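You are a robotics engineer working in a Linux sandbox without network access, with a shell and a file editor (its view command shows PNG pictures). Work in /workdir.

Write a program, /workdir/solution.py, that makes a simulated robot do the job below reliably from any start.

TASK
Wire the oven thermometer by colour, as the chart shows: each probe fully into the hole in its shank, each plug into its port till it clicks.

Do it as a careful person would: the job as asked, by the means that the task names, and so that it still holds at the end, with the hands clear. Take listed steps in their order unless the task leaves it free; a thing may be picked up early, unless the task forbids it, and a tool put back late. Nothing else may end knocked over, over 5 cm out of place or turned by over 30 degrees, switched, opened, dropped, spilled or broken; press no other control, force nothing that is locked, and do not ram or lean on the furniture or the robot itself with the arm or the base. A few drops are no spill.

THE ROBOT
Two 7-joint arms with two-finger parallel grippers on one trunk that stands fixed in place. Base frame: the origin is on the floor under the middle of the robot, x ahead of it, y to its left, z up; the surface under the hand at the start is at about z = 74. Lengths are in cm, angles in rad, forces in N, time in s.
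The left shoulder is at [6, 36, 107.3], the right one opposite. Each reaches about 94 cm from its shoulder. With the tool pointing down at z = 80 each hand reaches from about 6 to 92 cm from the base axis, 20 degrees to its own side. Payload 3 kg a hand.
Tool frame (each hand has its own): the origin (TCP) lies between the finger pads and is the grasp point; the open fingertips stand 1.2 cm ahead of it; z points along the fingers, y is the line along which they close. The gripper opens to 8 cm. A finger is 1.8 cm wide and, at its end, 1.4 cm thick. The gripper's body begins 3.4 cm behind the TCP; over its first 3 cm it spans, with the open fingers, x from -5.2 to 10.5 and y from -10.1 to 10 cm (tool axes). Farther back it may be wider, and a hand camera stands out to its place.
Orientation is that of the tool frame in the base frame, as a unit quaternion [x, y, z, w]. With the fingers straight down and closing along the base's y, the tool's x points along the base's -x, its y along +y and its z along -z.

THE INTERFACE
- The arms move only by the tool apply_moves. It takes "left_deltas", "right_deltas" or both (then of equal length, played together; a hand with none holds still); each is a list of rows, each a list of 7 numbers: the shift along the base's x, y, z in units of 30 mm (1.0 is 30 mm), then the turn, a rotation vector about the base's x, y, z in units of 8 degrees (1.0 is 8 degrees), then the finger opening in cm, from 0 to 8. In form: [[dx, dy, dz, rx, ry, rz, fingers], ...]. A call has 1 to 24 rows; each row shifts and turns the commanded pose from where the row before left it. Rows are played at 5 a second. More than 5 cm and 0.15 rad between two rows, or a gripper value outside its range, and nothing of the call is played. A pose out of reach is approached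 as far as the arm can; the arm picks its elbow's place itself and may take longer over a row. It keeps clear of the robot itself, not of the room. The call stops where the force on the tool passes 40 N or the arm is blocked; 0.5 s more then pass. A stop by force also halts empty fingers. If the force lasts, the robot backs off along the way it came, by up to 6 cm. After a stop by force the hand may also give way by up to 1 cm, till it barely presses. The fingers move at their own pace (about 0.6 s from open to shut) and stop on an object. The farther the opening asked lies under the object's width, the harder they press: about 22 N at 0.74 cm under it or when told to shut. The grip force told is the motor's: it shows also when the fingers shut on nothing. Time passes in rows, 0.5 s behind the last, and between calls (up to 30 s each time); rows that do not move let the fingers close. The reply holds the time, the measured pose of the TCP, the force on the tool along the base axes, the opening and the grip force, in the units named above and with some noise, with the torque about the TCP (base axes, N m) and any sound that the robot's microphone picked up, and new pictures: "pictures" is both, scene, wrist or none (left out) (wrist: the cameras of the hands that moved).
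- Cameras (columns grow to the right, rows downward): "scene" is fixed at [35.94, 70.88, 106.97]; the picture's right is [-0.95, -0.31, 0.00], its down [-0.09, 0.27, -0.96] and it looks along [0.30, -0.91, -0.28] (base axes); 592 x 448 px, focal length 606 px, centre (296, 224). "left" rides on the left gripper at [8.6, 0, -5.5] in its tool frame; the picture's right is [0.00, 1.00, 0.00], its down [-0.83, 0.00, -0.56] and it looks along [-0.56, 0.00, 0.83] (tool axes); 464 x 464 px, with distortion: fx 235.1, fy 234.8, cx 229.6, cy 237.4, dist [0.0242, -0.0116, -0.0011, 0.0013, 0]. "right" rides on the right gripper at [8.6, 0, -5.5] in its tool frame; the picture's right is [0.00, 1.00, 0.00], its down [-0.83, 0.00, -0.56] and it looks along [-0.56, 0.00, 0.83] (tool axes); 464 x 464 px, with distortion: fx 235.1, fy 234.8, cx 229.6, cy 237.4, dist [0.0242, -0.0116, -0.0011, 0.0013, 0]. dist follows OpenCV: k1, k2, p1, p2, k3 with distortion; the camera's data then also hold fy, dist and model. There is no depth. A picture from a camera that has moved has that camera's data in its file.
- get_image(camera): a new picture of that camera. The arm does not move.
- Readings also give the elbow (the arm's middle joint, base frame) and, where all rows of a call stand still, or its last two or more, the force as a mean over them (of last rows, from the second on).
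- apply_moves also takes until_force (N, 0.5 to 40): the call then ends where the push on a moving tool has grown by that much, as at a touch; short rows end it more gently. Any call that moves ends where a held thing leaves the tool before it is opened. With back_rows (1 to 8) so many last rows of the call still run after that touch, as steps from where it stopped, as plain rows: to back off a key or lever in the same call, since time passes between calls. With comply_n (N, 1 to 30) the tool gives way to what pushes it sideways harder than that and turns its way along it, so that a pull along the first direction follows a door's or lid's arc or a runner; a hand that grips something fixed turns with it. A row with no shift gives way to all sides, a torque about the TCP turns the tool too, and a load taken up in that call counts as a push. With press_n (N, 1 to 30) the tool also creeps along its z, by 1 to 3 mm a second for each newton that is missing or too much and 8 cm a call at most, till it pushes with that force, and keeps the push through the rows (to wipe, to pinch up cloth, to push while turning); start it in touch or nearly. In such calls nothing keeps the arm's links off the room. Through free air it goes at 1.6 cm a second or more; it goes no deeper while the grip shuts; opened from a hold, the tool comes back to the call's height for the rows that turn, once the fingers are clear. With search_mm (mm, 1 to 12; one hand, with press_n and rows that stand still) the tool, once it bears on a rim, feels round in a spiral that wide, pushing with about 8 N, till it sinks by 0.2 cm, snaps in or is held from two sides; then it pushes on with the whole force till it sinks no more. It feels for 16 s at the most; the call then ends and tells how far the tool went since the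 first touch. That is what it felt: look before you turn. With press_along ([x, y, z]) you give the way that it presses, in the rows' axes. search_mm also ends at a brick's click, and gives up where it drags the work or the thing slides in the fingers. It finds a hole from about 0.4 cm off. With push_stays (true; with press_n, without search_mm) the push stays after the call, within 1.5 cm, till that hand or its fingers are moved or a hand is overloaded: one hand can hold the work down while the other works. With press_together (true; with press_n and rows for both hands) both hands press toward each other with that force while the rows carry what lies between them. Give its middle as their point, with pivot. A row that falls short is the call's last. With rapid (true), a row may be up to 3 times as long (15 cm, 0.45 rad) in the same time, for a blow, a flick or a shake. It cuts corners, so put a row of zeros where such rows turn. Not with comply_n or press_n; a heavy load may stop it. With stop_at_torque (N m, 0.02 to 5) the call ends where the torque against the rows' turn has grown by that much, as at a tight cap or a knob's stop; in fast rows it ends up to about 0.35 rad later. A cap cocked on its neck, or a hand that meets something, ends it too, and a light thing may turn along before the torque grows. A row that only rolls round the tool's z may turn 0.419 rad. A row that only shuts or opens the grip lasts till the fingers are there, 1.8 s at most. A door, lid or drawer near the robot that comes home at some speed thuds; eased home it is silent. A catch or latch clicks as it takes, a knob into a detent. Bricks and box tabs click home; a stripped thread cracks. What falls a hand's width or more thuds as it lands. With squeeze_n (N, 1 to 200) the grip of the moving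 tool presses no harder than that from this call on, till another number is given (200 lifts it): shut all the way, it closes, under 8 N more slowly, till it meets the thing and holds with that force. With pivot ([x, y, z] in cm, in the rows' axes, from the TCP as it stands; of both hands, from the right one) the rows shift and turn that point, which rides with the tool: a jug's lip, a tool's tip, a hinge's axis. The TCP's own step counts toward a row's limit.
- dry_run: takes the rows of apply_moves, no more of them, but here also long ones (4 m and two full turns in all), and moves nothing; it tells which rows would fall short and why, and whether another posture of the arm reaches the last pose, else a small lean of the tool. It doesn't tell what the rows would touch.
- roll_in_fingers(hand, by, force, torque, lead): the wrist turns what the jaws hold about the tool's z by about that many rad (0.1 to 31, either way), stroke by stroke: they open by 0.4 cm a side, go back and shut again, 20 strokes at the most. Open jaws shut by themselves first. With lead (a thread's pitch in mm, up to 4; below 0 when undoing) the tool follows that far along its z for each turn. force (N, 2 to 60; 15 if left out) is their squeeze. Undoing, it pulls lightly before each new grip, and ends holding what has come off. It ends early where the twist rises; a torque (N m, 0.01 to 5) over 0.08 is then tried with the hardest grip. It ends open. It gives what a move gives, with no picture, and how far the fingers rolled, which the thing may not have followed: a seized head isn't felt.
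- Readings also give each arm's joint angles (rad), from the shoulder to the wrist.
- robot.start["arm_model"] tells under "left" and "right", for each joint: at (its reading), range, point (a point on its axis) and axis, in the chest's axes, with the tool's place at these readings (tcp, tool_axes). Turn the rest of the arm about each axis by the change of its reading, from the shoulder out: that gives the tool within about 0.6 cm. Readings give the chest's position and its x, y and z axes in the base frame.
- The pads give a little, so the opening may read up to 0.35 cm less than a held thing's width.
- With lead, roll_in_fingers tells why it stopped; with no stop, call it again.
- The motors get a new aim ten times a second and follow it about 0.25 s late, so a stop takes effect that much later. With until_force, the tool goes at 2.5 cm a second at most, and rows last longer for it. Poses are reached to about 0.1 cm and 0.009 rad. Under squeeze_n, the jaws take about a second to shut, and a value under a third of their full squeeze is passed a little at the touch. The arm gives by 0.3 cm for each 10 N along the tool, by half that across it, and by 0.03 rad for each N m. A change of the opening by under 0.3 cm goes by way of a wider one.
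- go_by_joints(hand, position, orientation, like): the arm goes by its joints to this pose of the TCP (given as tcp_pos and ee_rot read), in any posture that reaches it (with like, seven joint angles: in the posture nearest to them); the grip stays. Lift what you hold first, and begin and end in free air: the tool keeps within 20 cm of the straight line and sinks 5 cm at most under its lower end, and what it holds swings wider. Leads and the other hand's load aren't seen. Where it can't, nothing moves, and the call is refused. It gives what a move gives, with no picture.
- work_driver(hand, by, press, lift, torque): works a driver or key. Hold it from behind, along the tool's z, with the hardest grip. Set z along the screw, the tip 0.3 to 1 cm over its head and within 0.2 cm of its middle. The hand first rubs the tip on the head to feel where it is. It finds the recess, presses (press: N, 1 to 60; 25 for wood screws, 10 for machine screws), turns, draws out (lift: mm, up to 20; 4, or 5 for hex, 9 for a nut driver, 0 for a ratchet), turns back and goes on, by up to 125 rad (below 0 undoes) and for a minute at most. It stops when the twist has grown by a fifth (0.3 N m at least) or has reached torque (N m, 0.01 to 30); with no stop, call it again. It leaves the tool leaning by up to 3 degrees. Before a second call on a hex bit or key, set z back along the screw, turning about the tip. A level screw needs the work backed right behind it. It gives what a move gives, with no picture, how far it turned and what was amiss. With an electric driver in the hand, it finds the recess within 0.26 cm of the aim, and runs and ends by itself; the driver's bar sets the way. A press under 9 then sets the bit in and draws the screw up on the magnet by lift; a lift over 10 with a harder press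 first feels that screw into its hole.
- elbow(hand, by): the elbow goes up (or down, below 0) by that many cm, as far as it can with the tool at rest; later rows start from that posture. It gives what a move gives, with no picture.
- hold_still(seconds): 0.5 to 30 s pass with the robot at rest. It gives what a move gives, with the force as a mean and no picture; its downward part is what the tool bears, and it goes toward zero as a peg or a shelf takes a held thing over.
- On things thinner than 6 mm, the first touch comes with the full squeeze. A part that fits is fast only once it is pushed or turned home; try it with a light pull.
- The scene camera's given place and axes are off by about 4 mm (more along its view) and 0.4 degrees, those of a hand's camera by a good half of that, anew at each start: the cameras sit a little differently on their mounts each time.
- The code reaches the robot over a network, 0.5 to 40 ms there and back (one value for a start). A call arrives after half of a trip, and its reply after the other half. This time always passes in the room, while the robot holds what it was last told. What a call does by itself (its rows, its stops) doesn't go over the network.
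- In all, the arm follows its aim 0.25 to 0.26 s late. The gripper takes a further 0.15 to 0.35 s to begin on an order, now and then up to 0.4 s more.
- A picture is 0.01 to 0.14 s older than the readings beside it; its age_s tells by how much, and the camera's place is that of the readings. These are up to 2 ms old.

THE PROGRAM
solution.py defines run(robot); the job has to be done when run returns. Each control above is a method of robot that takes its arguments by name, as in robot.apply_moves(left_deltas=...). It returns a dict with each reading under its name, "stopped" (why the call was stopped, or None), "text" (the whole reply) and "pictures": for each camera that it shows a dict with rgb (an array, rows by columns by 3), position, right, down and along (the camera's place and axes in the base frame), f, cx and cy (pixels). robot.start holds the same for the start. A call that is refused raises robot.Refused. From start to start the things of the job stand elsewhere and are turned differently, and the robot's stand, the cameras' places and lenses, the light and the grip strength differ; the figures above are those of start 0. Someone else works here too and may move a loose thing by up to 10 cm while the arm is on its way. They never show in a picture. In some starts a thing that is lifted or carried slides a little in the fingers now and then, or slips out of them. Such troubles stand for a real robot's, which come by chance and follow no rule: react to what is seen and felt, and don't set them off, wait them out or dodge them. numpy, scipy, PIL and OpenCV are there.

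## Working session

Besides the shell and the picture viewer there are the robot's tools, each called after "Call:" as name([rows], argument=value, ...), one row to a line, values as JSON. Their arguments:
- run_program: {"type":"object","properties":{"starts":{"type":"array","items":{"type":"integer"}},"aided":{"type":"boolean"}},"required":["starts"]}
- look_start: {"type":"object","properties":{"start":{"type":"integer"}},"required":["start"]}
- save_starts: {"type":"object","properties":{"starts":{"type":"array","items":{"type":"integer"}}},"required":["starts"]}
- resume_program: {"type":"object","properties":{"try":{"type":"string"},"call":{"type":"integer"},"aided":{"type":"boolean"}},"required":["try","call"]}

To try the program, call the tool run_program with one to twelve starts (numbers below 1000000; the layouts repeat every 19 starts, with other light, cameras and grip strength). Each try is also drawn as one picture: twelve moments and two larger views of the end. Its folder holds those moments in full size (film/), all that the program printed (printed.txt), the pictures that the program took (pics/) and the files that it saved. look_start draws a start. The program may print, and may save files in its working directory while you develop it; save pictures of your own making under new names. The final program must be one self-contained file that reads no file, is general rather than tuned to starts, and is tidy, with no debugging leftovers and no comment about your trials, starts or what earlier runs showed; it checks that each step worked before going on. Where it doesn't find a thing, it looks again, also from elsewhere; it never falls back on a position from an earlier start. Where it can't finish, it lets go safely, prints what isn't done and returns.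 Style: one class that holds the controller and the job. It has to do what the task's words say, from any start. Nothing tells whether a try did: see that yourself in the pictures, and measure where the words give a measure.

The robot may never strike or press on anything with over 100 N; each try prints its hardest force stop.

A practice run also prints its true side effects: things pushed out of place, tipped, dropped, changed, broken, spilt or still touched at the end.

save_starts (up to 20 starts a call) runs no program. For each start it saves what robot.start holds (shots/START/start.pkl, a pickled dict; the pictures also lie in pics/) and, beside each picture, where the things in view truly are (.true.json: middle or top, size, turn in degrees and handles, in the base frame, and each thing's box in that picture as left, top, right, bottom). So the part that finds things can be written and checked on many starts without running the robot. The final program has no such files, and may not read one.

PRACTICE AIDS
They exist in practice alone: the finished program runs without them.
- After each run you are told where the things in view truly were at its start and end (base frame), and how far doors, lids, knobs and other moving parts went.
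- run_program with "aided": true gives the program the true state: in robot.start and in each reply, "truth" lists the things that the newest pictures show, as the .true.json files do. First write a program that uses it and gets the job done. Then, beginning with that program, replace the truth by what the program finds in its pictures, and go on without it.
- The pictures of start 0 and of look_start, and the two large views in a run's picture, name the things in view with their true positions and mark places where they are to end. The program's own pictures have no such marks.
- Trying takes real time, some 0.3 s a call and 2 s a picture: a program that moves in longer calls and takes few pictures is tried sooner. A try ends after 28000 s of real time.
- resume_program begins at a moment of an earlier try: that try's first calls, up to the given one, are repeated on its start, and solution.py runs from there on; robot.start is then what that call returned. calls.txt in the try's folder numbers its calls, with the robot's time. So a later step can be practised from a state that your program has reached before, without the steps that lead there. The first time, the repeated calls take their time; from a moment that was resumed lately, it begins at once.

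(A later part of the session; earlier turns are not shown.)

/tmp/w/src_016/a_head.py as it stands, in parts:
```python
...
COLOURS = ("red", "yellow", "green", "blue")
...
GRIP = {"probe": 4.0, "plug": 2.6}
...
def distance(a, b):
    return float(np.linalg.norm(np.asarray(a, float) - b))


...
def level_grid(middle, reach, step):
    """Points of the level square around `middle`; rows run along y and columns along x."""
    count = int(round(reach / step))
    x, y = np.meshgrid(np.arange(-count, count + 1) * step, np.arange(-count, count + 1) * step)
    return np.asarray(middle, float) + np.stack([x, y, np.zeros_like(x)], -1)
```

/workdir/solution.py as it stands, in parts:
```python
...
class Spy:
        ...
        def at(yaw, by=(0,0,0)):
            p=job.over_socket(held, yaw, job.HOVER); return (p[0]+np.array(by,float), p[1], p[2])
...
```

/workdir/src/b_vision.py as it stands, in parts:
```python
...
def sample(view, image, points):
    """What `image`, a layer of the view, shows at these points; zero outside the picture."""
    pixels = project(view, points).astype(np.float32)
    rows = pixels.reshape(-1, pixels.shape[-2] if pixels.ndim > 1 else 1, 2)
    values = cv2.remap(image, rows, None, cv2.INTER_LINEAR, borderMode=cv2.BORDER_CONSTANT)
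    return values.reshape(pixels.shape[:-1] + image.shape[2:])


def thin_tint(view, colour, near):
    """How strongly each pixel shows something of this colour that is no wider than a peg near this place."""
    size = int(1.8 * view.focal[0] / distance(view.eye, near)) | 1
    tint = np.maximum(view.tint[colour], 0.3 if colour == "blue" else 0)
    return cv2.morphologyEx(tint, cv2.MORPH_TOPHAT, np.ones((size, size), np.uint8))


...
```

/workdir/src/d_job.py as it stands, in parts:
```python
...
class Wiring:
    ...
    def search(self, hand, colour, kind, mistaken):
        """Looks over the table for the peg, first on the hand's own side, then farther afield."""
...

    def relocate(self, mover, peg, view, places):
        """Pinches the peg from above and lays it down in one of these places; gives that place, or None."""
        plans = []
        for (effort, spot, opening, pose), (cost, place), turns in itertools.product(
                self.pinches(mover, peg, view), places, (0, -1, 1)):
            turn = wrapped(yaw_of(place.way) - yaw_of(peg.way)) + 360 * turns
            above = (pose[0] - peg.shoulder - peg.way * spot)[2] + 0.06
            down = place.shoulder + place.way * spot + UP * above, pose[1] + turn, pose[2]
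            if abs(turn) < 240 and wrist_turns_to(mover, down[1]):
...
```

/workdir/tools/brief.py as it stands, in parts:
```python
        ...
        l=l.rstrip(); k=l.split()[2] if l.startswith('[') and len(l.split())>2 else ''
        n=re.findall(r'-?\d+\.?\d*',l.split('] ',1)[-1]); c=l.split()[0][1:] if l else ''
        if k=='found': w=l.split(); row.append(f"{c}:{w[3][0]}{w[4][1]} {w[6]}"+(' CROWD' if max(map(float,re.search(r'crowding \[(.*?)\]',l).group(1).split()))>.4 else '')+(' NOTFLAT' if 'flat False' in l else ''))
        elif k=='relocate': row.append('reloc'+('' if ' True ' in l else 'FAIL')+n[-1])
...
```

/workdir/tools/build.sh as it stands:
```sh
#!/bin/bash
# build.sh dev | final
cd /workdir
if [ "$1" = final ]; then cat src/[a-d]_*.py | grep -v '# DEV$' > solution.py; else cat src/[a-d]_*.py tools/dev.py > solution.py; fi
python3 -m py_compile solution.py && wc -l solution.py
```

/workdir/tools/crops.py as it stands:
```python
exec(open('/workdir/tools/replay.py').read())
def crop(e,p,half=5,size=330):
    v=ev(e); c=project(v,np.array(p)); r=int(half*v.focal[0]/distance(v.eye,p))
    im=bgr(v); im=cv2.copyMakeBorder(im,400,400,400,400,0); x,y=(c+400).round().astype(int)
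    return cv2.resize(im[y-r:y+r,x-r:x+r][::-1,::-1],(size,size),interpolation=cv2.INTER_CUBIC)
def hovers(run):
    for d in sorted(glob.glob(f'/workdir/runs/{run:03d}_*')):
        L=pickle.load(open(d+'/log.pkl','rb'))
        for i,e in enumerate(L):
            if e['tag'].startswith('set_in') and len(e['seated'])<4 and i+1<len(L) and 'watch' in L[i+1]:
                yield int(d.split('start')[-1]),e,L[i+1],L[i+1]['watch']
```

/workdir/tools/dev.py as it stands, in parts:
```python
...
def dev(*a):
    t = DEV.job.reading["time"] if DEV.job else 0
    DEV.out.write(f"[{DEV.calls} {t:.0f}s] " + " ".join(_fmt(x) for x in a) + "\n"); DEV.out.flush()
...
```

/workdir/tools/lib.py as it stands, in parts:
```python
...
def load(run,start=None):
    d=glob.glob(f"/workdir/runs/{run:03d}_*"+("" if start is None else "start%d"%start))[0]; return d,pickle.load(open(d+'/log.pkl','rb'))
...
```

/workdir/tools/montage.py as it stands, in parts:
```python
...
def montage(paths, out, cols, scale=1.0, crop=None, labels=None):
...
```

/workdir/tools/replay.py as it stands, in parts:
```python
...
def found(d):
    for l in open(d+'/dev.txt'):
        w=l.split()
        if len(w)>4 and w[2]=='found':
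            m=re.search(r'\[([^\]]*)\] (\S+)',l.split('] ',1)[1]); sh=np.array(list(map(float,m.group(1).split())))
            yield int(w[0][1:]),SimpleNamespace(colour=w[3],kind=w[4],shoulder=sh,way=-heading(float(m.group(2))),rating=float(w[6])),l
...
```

Call:
resume_program(try="017_start20", call=73)

```text
start 20: the program ran to its end; ended at 161 s after 15 calls; force stops 0; side effects: yellow probe is still touched; picture: runs/020_start20/film.png
truly, at the start (base frame, cm): red probe lead middle [75.6, 33.9, 74.2]; red plug middle [61.8, 39.2, 74.6], turned 77.0 degrees; red probe middle [62.5, 34.9, 74.6], turned 77.0 degrees; yellow probe lead middle [78.1, 24.6, 74.2]; yellow plug middle [64.7, 29.6, 74.6], turned 67.0 degrees; yellow probe middle [64.7, 25.3, 74.6], turned 67.0 degrees; green probe lead middle [62.6, 2.4, 75.5]; green plug middle [51.7, -6.2, 74.6], turned 129.0 degrees; green probe middle [55.4, -8.3, 74.6], turned 129.0 degrees; blue probe lead middle [76.3, -16.8, 74.2]; blue plug middle [62.0, -20.3, 74.6], turned 111.0 degrees; blue probe middle [64.9, -23.5, 74.6], turned 111.0 degrees; blue-tied lamb shank middle [78.7, -3.6, 77.2], turned -1.0 degrees; green-tied lamb shank middle [78.8, 3.2, 77.2], turned -1.0 degrees; oven thermometer middle [62.7, 7.5, 75.6], turned -84.0 degrees; red-tied lamb shank middle [79.0, 16.8, 77.2], turned -1.0 degrees
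truly, at the end (base frame, cm): red probe lead middle [73.9, 25.8, 78.0]; red plug middle [62.7, 41.0, 74.6], turned -126.0 degrees; red probe middle [75.9, 16.8, 80.6], turned 45.0 degrees; yellow probe lead middle [73.3, 16.1, 80.3]; yellow plug middle [64.2, 32.0, 74.7], turned -126.0 degrees; yellow probe middle [75.7, 9.9, 84.7], turned 84.0 degrees; green probe lead middle [62.6, 2.4, 75.5]; green plug middle [51.7, -6.2, 74.6], turned 129.0 degrees; green probe middle [55.4, -8.3, 74.6], turned 129.0 degrees; blue probe lead middle [76.3, -16.8, 74.2]; blue plug middle [62.0, -20.3, 74.6], turned 111.0 degrees; blue probe middle [64.9, -23.5, 74.6], turned 111.0 degrees; yellow-tied lamb shank middle [78.9, 10.0, 77.2], turned -1.0 degrees; green-tied lamb shank middle [78.8, 3.2, 77.2], turned -1.0 degrees; red-tied lamb shank middle [79.0, 16.8, 77.2], turned 0.0 degrees; roasting tin middle [78.5, 6.5, 75.4], turned -91.0 degrees
```

```bash
cd /workdir && python3 tools/resume.py 17 21 65 "$(cat /tmp/w/t1.txt)"
```

```text
1521 solution.py
```

Call:
resume_program(try="017_start21", call=65)

```text
start 21: the program ran to its end; ended at 140 s after 15 calls; force stops 0; side effects: yellow probe is still touched; picture: runs/021_start21/film.png
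truly, at the start (base frame, cm): red probe lead middle [56.5, 25.4, 74.5]; red plug middle [43.8, 31.5, 74.6], turned 64.0 degrees; red probe middle [43.5, 27.2, 74.6], turned 64.0 degrees; yellow probe lead middle [68.1, 36.1, 74.2]; yellow plug middle [54.2, 31.3, 74.6], turned 116.0 degrees; yellow probe middle [57.4, 28.4, 74.6], turned 116.0 degrees; green probe lead middle [56.6, -14.3, 74.2]; green plug middle [41.9, -15.2, 74.6], turned 101.0 degrees; green probe middle [44.2, -18.8, 74.6], turned 101.0 degrees; blue probe lead middle [68.4, -24.2, 74.2]; blue plug middle [54.9, -18.1, 74.6], turned 73.0 degrees; blue probe middle [55.3, -22.4, 74.6], turned 73.0 degrees; red-tied lamb shank middle [69.1, 15.5, 77.2], turned 1.0 degrees; yellow-tied lamb shank middle [69.2, 8.7, 77.2], turned 1.0 degrees; oven thermometer middle [54.5, 8.4, 75.6], turned -88.0 degrees; blue-tied lamb shank middle [69.5, -4.9, 77.2], turned 1.0 degrees
truly, at the end (base frame, cm): red probe lead middle [59.5, 17.3, 78.1]; red plug middle [43.4, 19.7, 74.7], turned 23.0 degrees; red probe middle [66.0, 15.5, 80.6], turned 45.0 degrees; yellow probe lead middle [64.8, 15.9, 81.0]; yellow plug middle [54.2, 32.1, 74.6], turned -140.0 degrees; yellow probe middle [66.0, 8.6, 84.8], turned 86.0 degrees; green probe lead middle [56.6, -14.3, 74.2]; green plug middle [41.9, -15.2, 74.6], turned 101.0 degrees; green probe middle [44.2, -18.8, 74.6], turned 101.0 degrees; blue probe lead middle [68.4, -24.2, 74.2]; blue plug middle [54.9, -18.1, 74.6], turned 73.0 degrees; blue probe middle [55.3, -22.4, 74.6], turned 73.0 degrees; yellow-tied lamb shank middle [69.3, 8.7, 77.2], turned 1.0 degrees; red-tied lamb shank middle [69.1, 15.6, 77.2], turned 1.0 degrees; green-tied lamb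 shank middle [69.4, 1.9, 77.2], turned 1.0 degrees; roasting tin middle [69.0, 5.2, 75.4], turned -89.0 degrees
```

```bash
cd /workdir && python3 tools/resume.py 17 31 81 "$(cat /tmp/w/t1.txt)"
```

```text
1521 solution.py
```

Call:
resume_program(try="017_start31", call=81)

```text
start 31: the program ran to its end; ended at 175 s after 15 calls; force stops 0; side effects: yellow probe is still touched; picture: runs/022_start31/film.png
truly, at the start (base frame, cm): red probe lead middle [58.9, 29.8, 74.2]; red plug middle [44.4, 32.3, 74.6], turned 88.0 degrees; red probe middle [45.8, 28.2, 74.6], turned 88.0 degrees; yellow probe lead middle [71.9, 24.6, 74.2]; yellow plug middle [57.2, 25.7, 74.6], turned 93.0 degrees; yellow probe middle [59.0, 21.8, 74.6], turned 93.0 degrees; green probe lead middle [57.9, -5.7, 74.2]; green plug middle [45.1, 1.5, 74.6], turned 85.0 degrees; green probe middle [46.3, -2.6, 74.6], turned 85.0 degrees; blue probe lead middle [66.4, -13.9, 74.2]; blue plug middle [51.7, -14.9, 74.6], turned 121.0 degrees; blue probe middle [55.2, -17.4, 74.6], turned 121.0 degrees; red-tied lamb shank middle [74.3, 16.3, 77.2], turned 0.0 degrees; blue-tied lamb shank middle [74.3, -4.1, 77.2], turned 0.0 degrees; oven thermometer middle [58.7, 4.3, 75.6], turned -82.0 degrees; red tomato half middle [58.5, 50.3, 75.7], turned 90.0 degrees
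truly, at the end (base frame, cm): red probe lead middle [61.1, 20.0, 77.3]; red plug middle [45.0, 33.3, 74.6], turned -135.0 degrees; red probe middle [71.2, 16.3, 80.6], turned 45.0 degrees; yellow probe lead middle [66.6, 16.4, 78.8]; yellow plug middle [56.2, 26.5, 74.7], turned 120.0 degrees; yellow probe middle [71.0, 9.4, 84.9], turned 85.0 degrees; green probe lead middle [57.9, -5.7, 74.2]; green plug middle [45.1, 1.5, 74.6], turned 85.0 degrees; green probe middle [46.3, -2.6, 74.6], turned 85.0 degrees; blue probe lead middle [66.4, -13.9, 74.2]; blue plug middle [51.7, -14.9, 74.6], turned 121.0 degrees; blue probe middle [55.2, -17.4, 74.6], turned 121.0 degrees; yellow-tied lamb shank middle [74.3, 9.5, 77.2], turned 0.0 degrees; green-tied lamb shank middle [74.3, 2.7, 77.2], turned 0.0 degrees; red-tied lamb shank middle [74.3, 16.4, 77.2], turned 0.0 degrees; roasting tin middle [74.0, 6.0, 75.4], turned -90.0 degrees
```

```bash
cd /workdir && cat runs/02[0-2]_*/dev.txt | cut -c1-200; python3 - <<'E'
exec(open('/workdir/tools/replay.py').read())
ims=[];lab=[]
for r in(20,21,22):
    d,L=load(r)
    for e in L: ims.append(cv2.resize(bgr(ev(e))[::-1,::-1][:420],(280,253),interpolation=cv2.INTER_AREA)); lab.append(d[-2:]+' '+e['tag'][:12])
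montage(ims,'/workdir/view/a.png',5,1.0,None,labels=lab)
E
```

```text
[2 138s] carry 17.03 21.25 19
[6 147s] watch 29 68 4.69
[15 161s] end cpu 0.92
[2 117s] carry 16.92 22.71 19
[6 126s] watch 29 68 4.71
[15 140s] end cpu 0.82
[2 150s] carry 17.11 22.03 19
[6 158s] watch 29 68 4.77
[15 174s] end cpu 0.78
```

View /workdir/view/a.png

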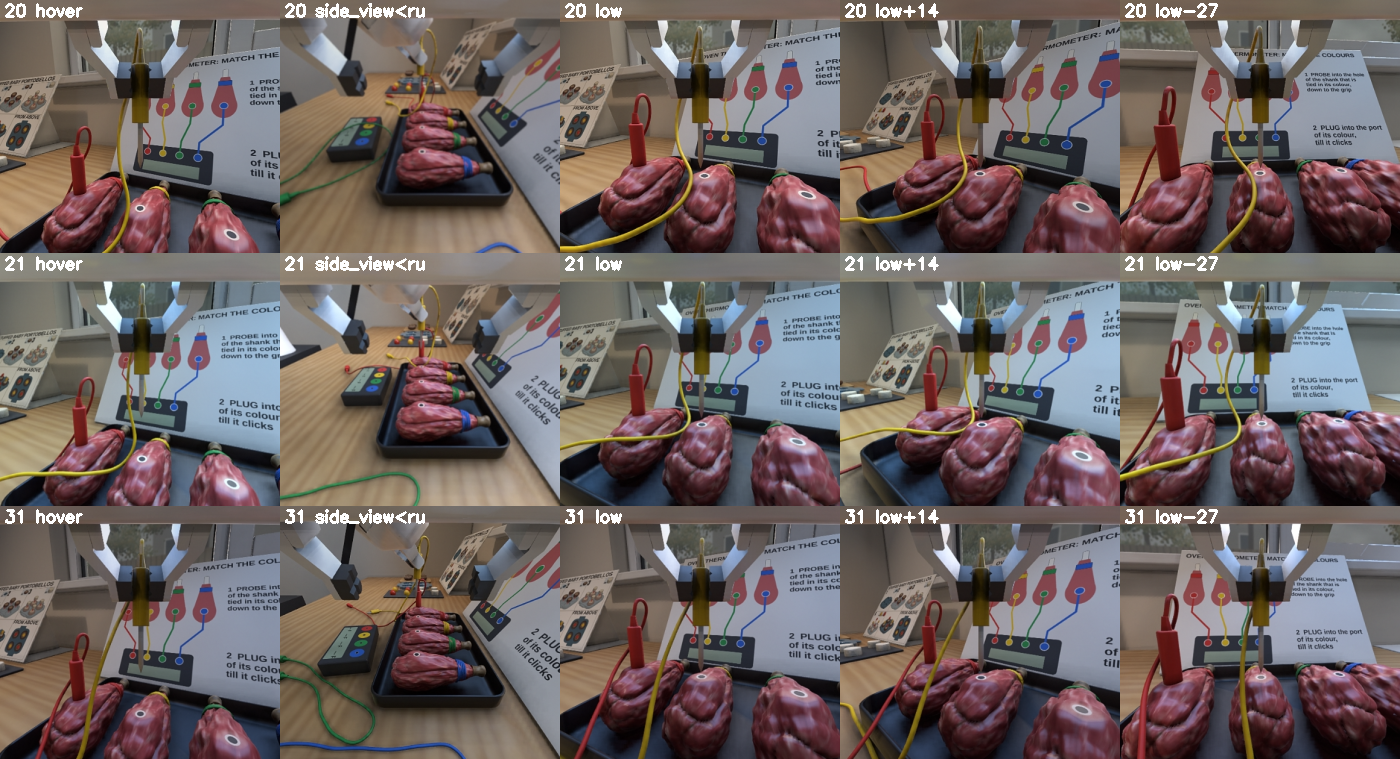

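```bash
cd /workdir; python3 - <<'E'
exec(open('/workdir/tools/crops.py').read())
ims=[];lab=[]
def top(e,half=15,step=0.075):
    v=ev(e); mid=np.mean(list(e['holes'].values()),0)
    g=level_grid(mid+[1,0,-1],half+4,step); im=sample(v,v.rgb,g)[...,::-1].astype(np.uint8)
    im=np.ascontiguousarray(im.transpose(1,0,2)[::-1,::-1]); n=len(im); return im[n//2-150:n//2+150]
for r,s in((17,20),(17,22),(17,32),(17,28),(11,3),(17,21)):
    d,L=load(r,s); E=[e for e in L if e['holes']]
    e=dict(L[0]); e['holes']=E[0]['holes']; e['mount']=[x for x in E if x['cam']==e['cam']][0]['mount']
    ims.append(top(e)); lab.append(f's{s} {e["tag"]}')
montage(ims,'/workdir/view/a.png',3,1.0,None,labels=lab)
E
```

```text
(no output)
```

View /workdir/view/a.png

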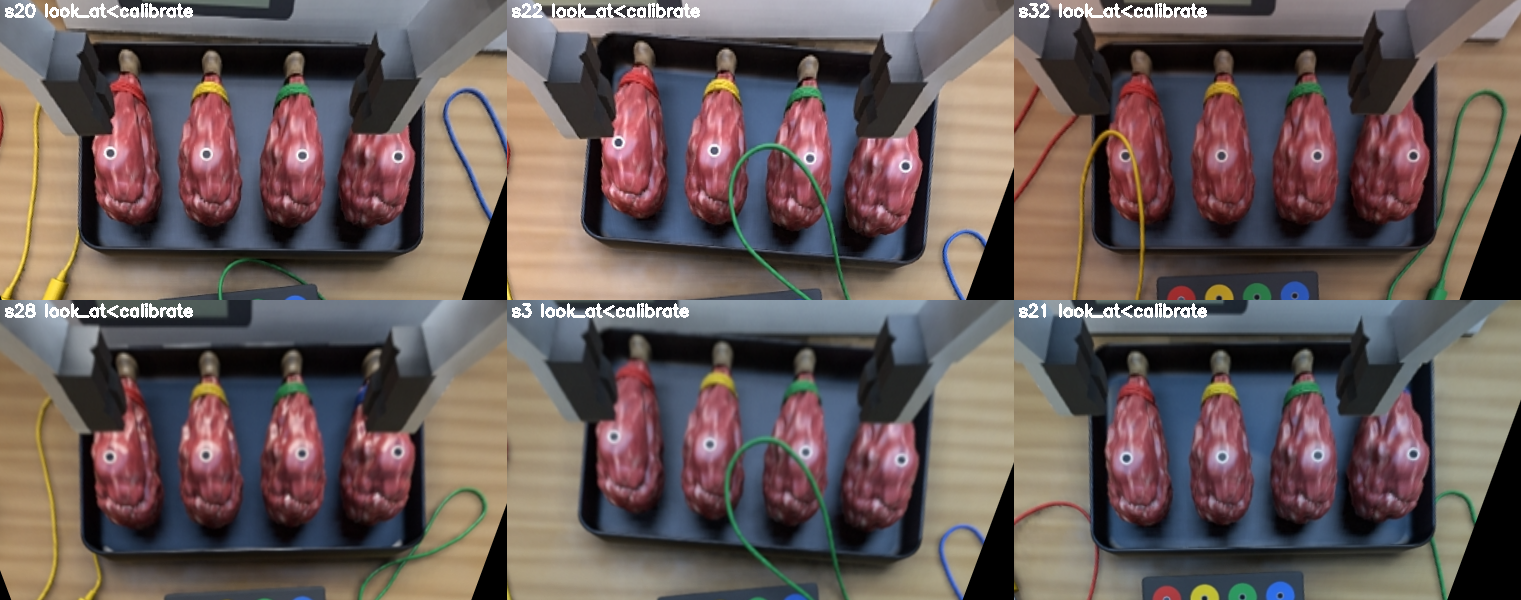

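```bash
cd /workdir && python3 - <<'E'
exec(open('/workdir/tools/crops.py').read())
for run in(11,17):
  for d in sorted(glob.glob(f'/workdir/runs/{run:03d}_*')):
    L=pickle.load(open(d+'/log.pkl','rb')); txt=open(d+'/dev.txt').read().split('\n')
    for call,peg,l in found(d):
        cr=max(map(float,re.search(r'crowding \[(.*?)\]',l).group(1).split()))
        i=txt.index(l.rstrip('\n')); rl=next((x for x in txt[i+1:i+6] if ' relocate ' in x),None)
        if cr>0.4 and rl and ' took ' not in txt[i+1]:
            n=[float(x) for x in re.findall(r'-?\d+\.?\d*',rl.split('] ',1)[1])]; a,b=np.array(n[1:4]),np.array(n[6:9])
            e=at(L,call); H={c:e['holes'][c] for c,k in e['seated'] if k=='probe' and (c in('red','yellow'))==(peg.colour in('red','yellow'))}
            C=[list(map(float,re.search(r'crowding \[(.*?)\]',x).group(1).split())) for x in txt[i+1:i+3]]
            sp=n[0]; c=C[0][int(round((sp-0.1+GRIP[peg.kind])/.3))] if sp<0.5 else C[1][int(round((sp-1.1)/.3))]
            print(d[-11:],call,peg.colour,peg.kind,'spot',sp,'cr',c,' True ' in rl,'move %.0f'%distance(a,b),{k:(round(distance(a[:2],h[:2])),round(distance(b[:2],h[:2])-distance(a[:2],h[:2]))) for k,h in H.items()},[x.split('] ',1)[1][:30] for x in txt[i:i+8] if 'MOVED' in x])
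E
python3 - <<'E'
exec(open('/workdir/tools/crops.py').read())
def cnt(view,colour,hole,r):
    o=level_grid([0,0,0],r,0.1).reshape(-1,3); o=o[np.linalg.norm(o,axis=1)<r]
    return int(np.sum(sample(view,thin_tint(view,colour,hole),hole+o)>0.62))
for run in(11,17):
  for d in sorted(glob.glob(f'/workdir/runs/{run:03d}_*')):
    L=pickle.load(open(d+'/log.pkl','rb')); E=[e for e in L if e['holes']]; out=[]
    for e in [x for x in L if 'calibrate' in x['tag']][0::6]:
        e=dict(e); e['mount']=[x for x in E if x['cam']==e['cam']][0]['mount']; v=ev(e)
        for hc,h in E[0]['holes'].items():
            for c in COLOURS:
                n=cnt(v,c,h,1.6)
                if n: out.append(f'{e["cam"][0]}:{c[0]}@{hc[0]}={n}')
    if out: print(d[-11:],out)
E
```

```text
/011_start0 275 green plug spot -1.3 cr 0.6 True move 10 {'green': (18, 6), 'blue': (14, 4)} []
/011_start0 287 green plug spot -0.1 cr 0.1 True move 11 {'green': (25, 3), 'blue': (19, 2)} []
011_start11 70 yellow probe spot -0.3 cr 0.0 True move 9 {'red': (26, 6)} []
011_start11 198 yellow plug spot -0.1 cr 0.0 True move 11 {'red': (18, 4), 'yellow': (23, 2)} []
011_start11 211 yellow plug spot -0.1 cr 0.0 True move 8 {'red': (22, 7), 'yellow': (24, 6)} []
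011_start14 70 yellow probe spot -2.1 cr 0.0 True move 11 {'red': (14, 11)} []
011_start18 168 green probe spot -2.1 cr 0.1 True move 9 {'blue': (23, 8)} []
011_start18 180 green probe spot -2.1 cr 0.1 True move 12 {'blue': (31, 5)} []
/011_start3 88 yellow probe spot 2.3 cr 0.1 True move 9 {'red': (28, 4)} []
/011_start3 100 yellow probe spot -0.3 cr 0.1 True move 8 {'red': (29, 2)} []
/011_start5 155 green probe spot 1.1 cr 0.1 True move 13 {'blue': (20, 12)} []
/011_start6 132 green probe spot 1.1 cr 0.0 True move 9 {'blue': (24, -1)} []
017_start19 237 green plug spot -0.1 cr 0.0 True move 8 {'green': (18, 6), 'blue': (14, 4)} []
017_start19 249 green plug spot -0.1 cr 0.6 True move 8 {'green': (24, 3), 'blue': (18, 2)} []
017_start19 261 green plug spot -1.3 cr 0.0 True move 11 {'green': (25, -3), 'blue': (19, -1)} []
017_start22 75 yellow probe spot -3.9 cr 0.3 True move 6 {'red': (21, 2)} []
017_start22 87 yellow probe spot -2.4 cr 0.1 True move 7 {'red': (24, 4)} []
017_start22 99 yellow probe spot 2.6 cr 0.0 False move 10 {'red': (34, 6)} []
017_start22 109 yellow probe spot 3.5 cr 0.0 True move 11 {'red': (35, -3)} []
017_start28 150 green probe spot -2.1 cr 0.1 True move 9 {'blue': (15, 7)} []
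017_start30 194 yellow plug spot -2.5 cr 0.0 True move 8 {'red': (16, 1), 'yellow': (22, -2)} []
017_start30 218 yellow plug spot 1.1 cr 0.0 True move 14 {'red': (21, 2), 'yellow': (25, 4)} []
017_start32 176 green probe spot -0.3 cr 0.0 True move 9 {'blue': (13, 8)} []
017_start32 299 green plug spot 1.1 cr 0.0 False move 11 {'green': (12, 10), 'blue': (12, 8)} []
017_start32 311 green plug spot -0.4 cr 0.7 True move 10 {'green': (12, 10), 'blue': (11, 8)} ['MOVED green-tied lamb shank [-']
/011_start0 ['l:r@r=25', 'l:r@y=34', 'l:r@g=53', 'l:r@b=23', 'r:r@r=11', 'r:r@y=17', 'r:r@g=44', 'r:r@b=4']
011_start10 ['l:r@r=23', 'l:r@y=37', 'l:r@g=26', 'l:r@b=5', 'r:r@r=32', 'r:r@y=20', 'r:r@g=14', 'r:r@b=3']
011_start11 ['r:r@r=5', 'r:r@g=11']
011_start14 ['l:r@r=6', 'l:r@y=39', 'r:r@r=19', 'r:r@y=37', 'r:r@g=8']
011_start15 ['l:r@r=7', 'l:r@y=13', 'l:r@g=42', 'l:r@b=8', 'r:r@r=11', 'r:r@y=1', 'r:r@g=35', 'r:r@b=4']
011_start16 ['l:r@r=27', 'l:r@y=30', 'l:r@g=15', 'l:r@b=4', 'r:r@r=19', 'r:r@y=15', 'r:r@g=10']
011_start17 ['l:r@r=10', 'l:r@y=6', 'l:r@g=6', 'r:r@r=18', 'r:r@y=6', 'r:r@g=8']
011_start18 ['l:r@r=13', 'l:r@y=14', 'l:r@g=42', 'l:r@b=4', 'r:r@r=6', 'r:r@y=10', 'r:r@g=30']
/011_start2 ['l:r@r=10', 'l:r@y=41', 'r:r@y=9']
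/011_start3 ['l:g@g=2', 'r:r@r=2', 'r:r@y=67', 'r:r@g=43', 'r:g@g=24']
/011_start5 ['l:r@r=9']
/011_start6 ['l:r@r=10', 'l:r@y=8', 'r:r@r=19', 'r:r@y=43', 'r:r@g=8']
017_start19 ['l:r@r=23', 'l:r@y=3', 'l:r@g=22', 'r:r@r=24', 'r:r@y=3', 'r:r@g=9']
017_start20 ['l:r@r=12', 'l:r@y=30', 'l:r@g=15', 'r:r@y=12']
017_start21 ['r:r@r=6', 'r:r@y=37']
017_start22 ['l:r@r=16', 'l:r@y=38', 'l:r@g=15', 'l:g@g=27', 'r:r@r=12', 'r:r@y=20', 'r:r@g=2', 'r:g@g=10']
017_start23 ['l:r@r=4', 'l:r@g=30', 'r:r@r=7', 'r:r@g=34']
017_start26 ['l:r@r=40', 'l:r@y=24', 'l:r@g=33', 'l:r@b=14', 'r:r@r=34', 'r:r@y=17', 'r:r@g=52', 'r:r@b=17']
017_start27 ['l:r@r=5', 'l:r@y=25', 'r:r@y=22']
017_start28 ['l:r@r=35', 'l:r@y=28', 'l:r@g=13', 'r:r@r=35', 'r:r@y=81', 'r:r@g=15', 'r:r@b=5']
017_start30 ['l:r@r=7', 'l:r@y=22', 'l:r@g=46', 'l:r@b=3', 'r:r@r=5', 'r:r@g=15']
017_start31 ['l:r@r=7', 'r:r@r=24', 'r:r@y=19', 'r:r@g=25', 'r:r@b=1']
017_start32 ['l:r@r=52', 'l:y@r=21', 'l:r@y=71', 'l:r@g=19', 'r:r@r=10', 'r:y@r=46', 'r:r@y=32']
017_start33 ['l:r@y=9', 'r:r@r=4', 'r:r@y=24', 'r:r@g=2']
```

```bash
cd /workdir && python3 - <<'E'
exec(open('/workdir/tools/crops.py').read())
ims=[];lab=[]
def td(e,mid,half=15,step=0.1):
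    v=ev(e); g=level_grid([mid[0],mid[1],74.5],half,step); im=sample(v,v.rgb,g)[...,::-1].astype(np.uint8)
    return np.ascontiguousarray(im.transpose(1,0,2)[::-1,::-1])
for r,s,calls in((11,0,(275,287,299)),(17,19,(237,249,261)),(17,32,(299,))):
    d,L=load(r,s); F={c:p for c,p,l in found(d)}
    p0=F[calls[0]].shoulder+[3,-3,0]
    e=[x for x in L if '<search' in x['tag'] and x['cam']=='right'][1]; ims.append(td(e,p0)); lab.append(f's{s} {e["call"]} before probe')
    for c in calls:
        e=at(L,c); ims.append(td(e,p0)); lab.append(f's{s} {e["call"]}')
montage(ims,'/workdir/view/a.png',4,1.0,None,labels=lab)
E
sed -n '/^\[237 /,/^\[27[0-9]/p' runs/017_start19/dev.txt | cut -c1-200
```

```text
[237 430s] found green plug 0 0.96 [ 56.46 -19.24  74.63] -1.76 err[-0.04  0.03  0.03] tilt90 yaw87.0 crowding [0.59 0.55 0.54 0.55] flat True handy False
[237 430s] crowding [0.5 0.5 0.5 0.4 0.1 0.  0.  0.  0. ] [0. 0. 0. 0. 0. 0. 0. 0. 0.]
[237 430s] crowding [0. 0.] [0. 0.]
[242 439s] relocate -0.10 ([ 56.56 -19.24  75.47] -1.76 0) ([ 57.   -27.72  75.53] 15.00 0) True 1.14
[242 439s] lift 1.80
[249 452s] found green plug 0 0.99 [ 56.93 -27.78  74.63] 24.74 err[ 0.03 -0.02  0.03] tilt90 yaw121.0 crowding [0.6  0.62 0.64 0.64] flat True handy True
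[249 452s] crowding [0.6 0.7 0.7 0.7 0.7 0.7 0.7 0.6 0.6] [0.1 0.1 0.1 0.  0.  0.  0.  0.  0. ]
[249 452s] crowding [0.7 0.7] [0. 0.]
[254 463s] relocate -0.10 ([ 57.02 -27.74  75.57] 24.74 0) ([ 62.96 -33.67  75.63] 55.00 0) True 1.11
[254 463s] lift 1.80
[261 476s] found green plug 0 0.97 [ 62.92 -33.64  74.63] 56.83 err[ 0.03 -0.01  0.03] tilt90 yaw154.0 crowding [0.64 0.06 0.04 0.  ] flat True handy True
[261 476s] crowding [0. 0. 0. 0. 0. 0. 0. 0. 0.] [0. 0. 0. 0. 0. 0. 0. 0. 0.]
[261 476s] crowding [0. 0.] [0. 0.]
[266 486s] relocate -1.30 ([ 63.64 -32.55  75.47] 56.83 0) ([ 55.2  -24.86  75.53] -5.00 0) True 1.11
[266 486s] lift 1.80
[273 499s] found green plug 0 1.00 [ 54.07 -25.27  74.63] 12.32 err[ 0.04 -0.03  0.03] tilt90 yaw-84.0 crowding [0.09 0.09 0.09 0.  ] flat True handy True
```

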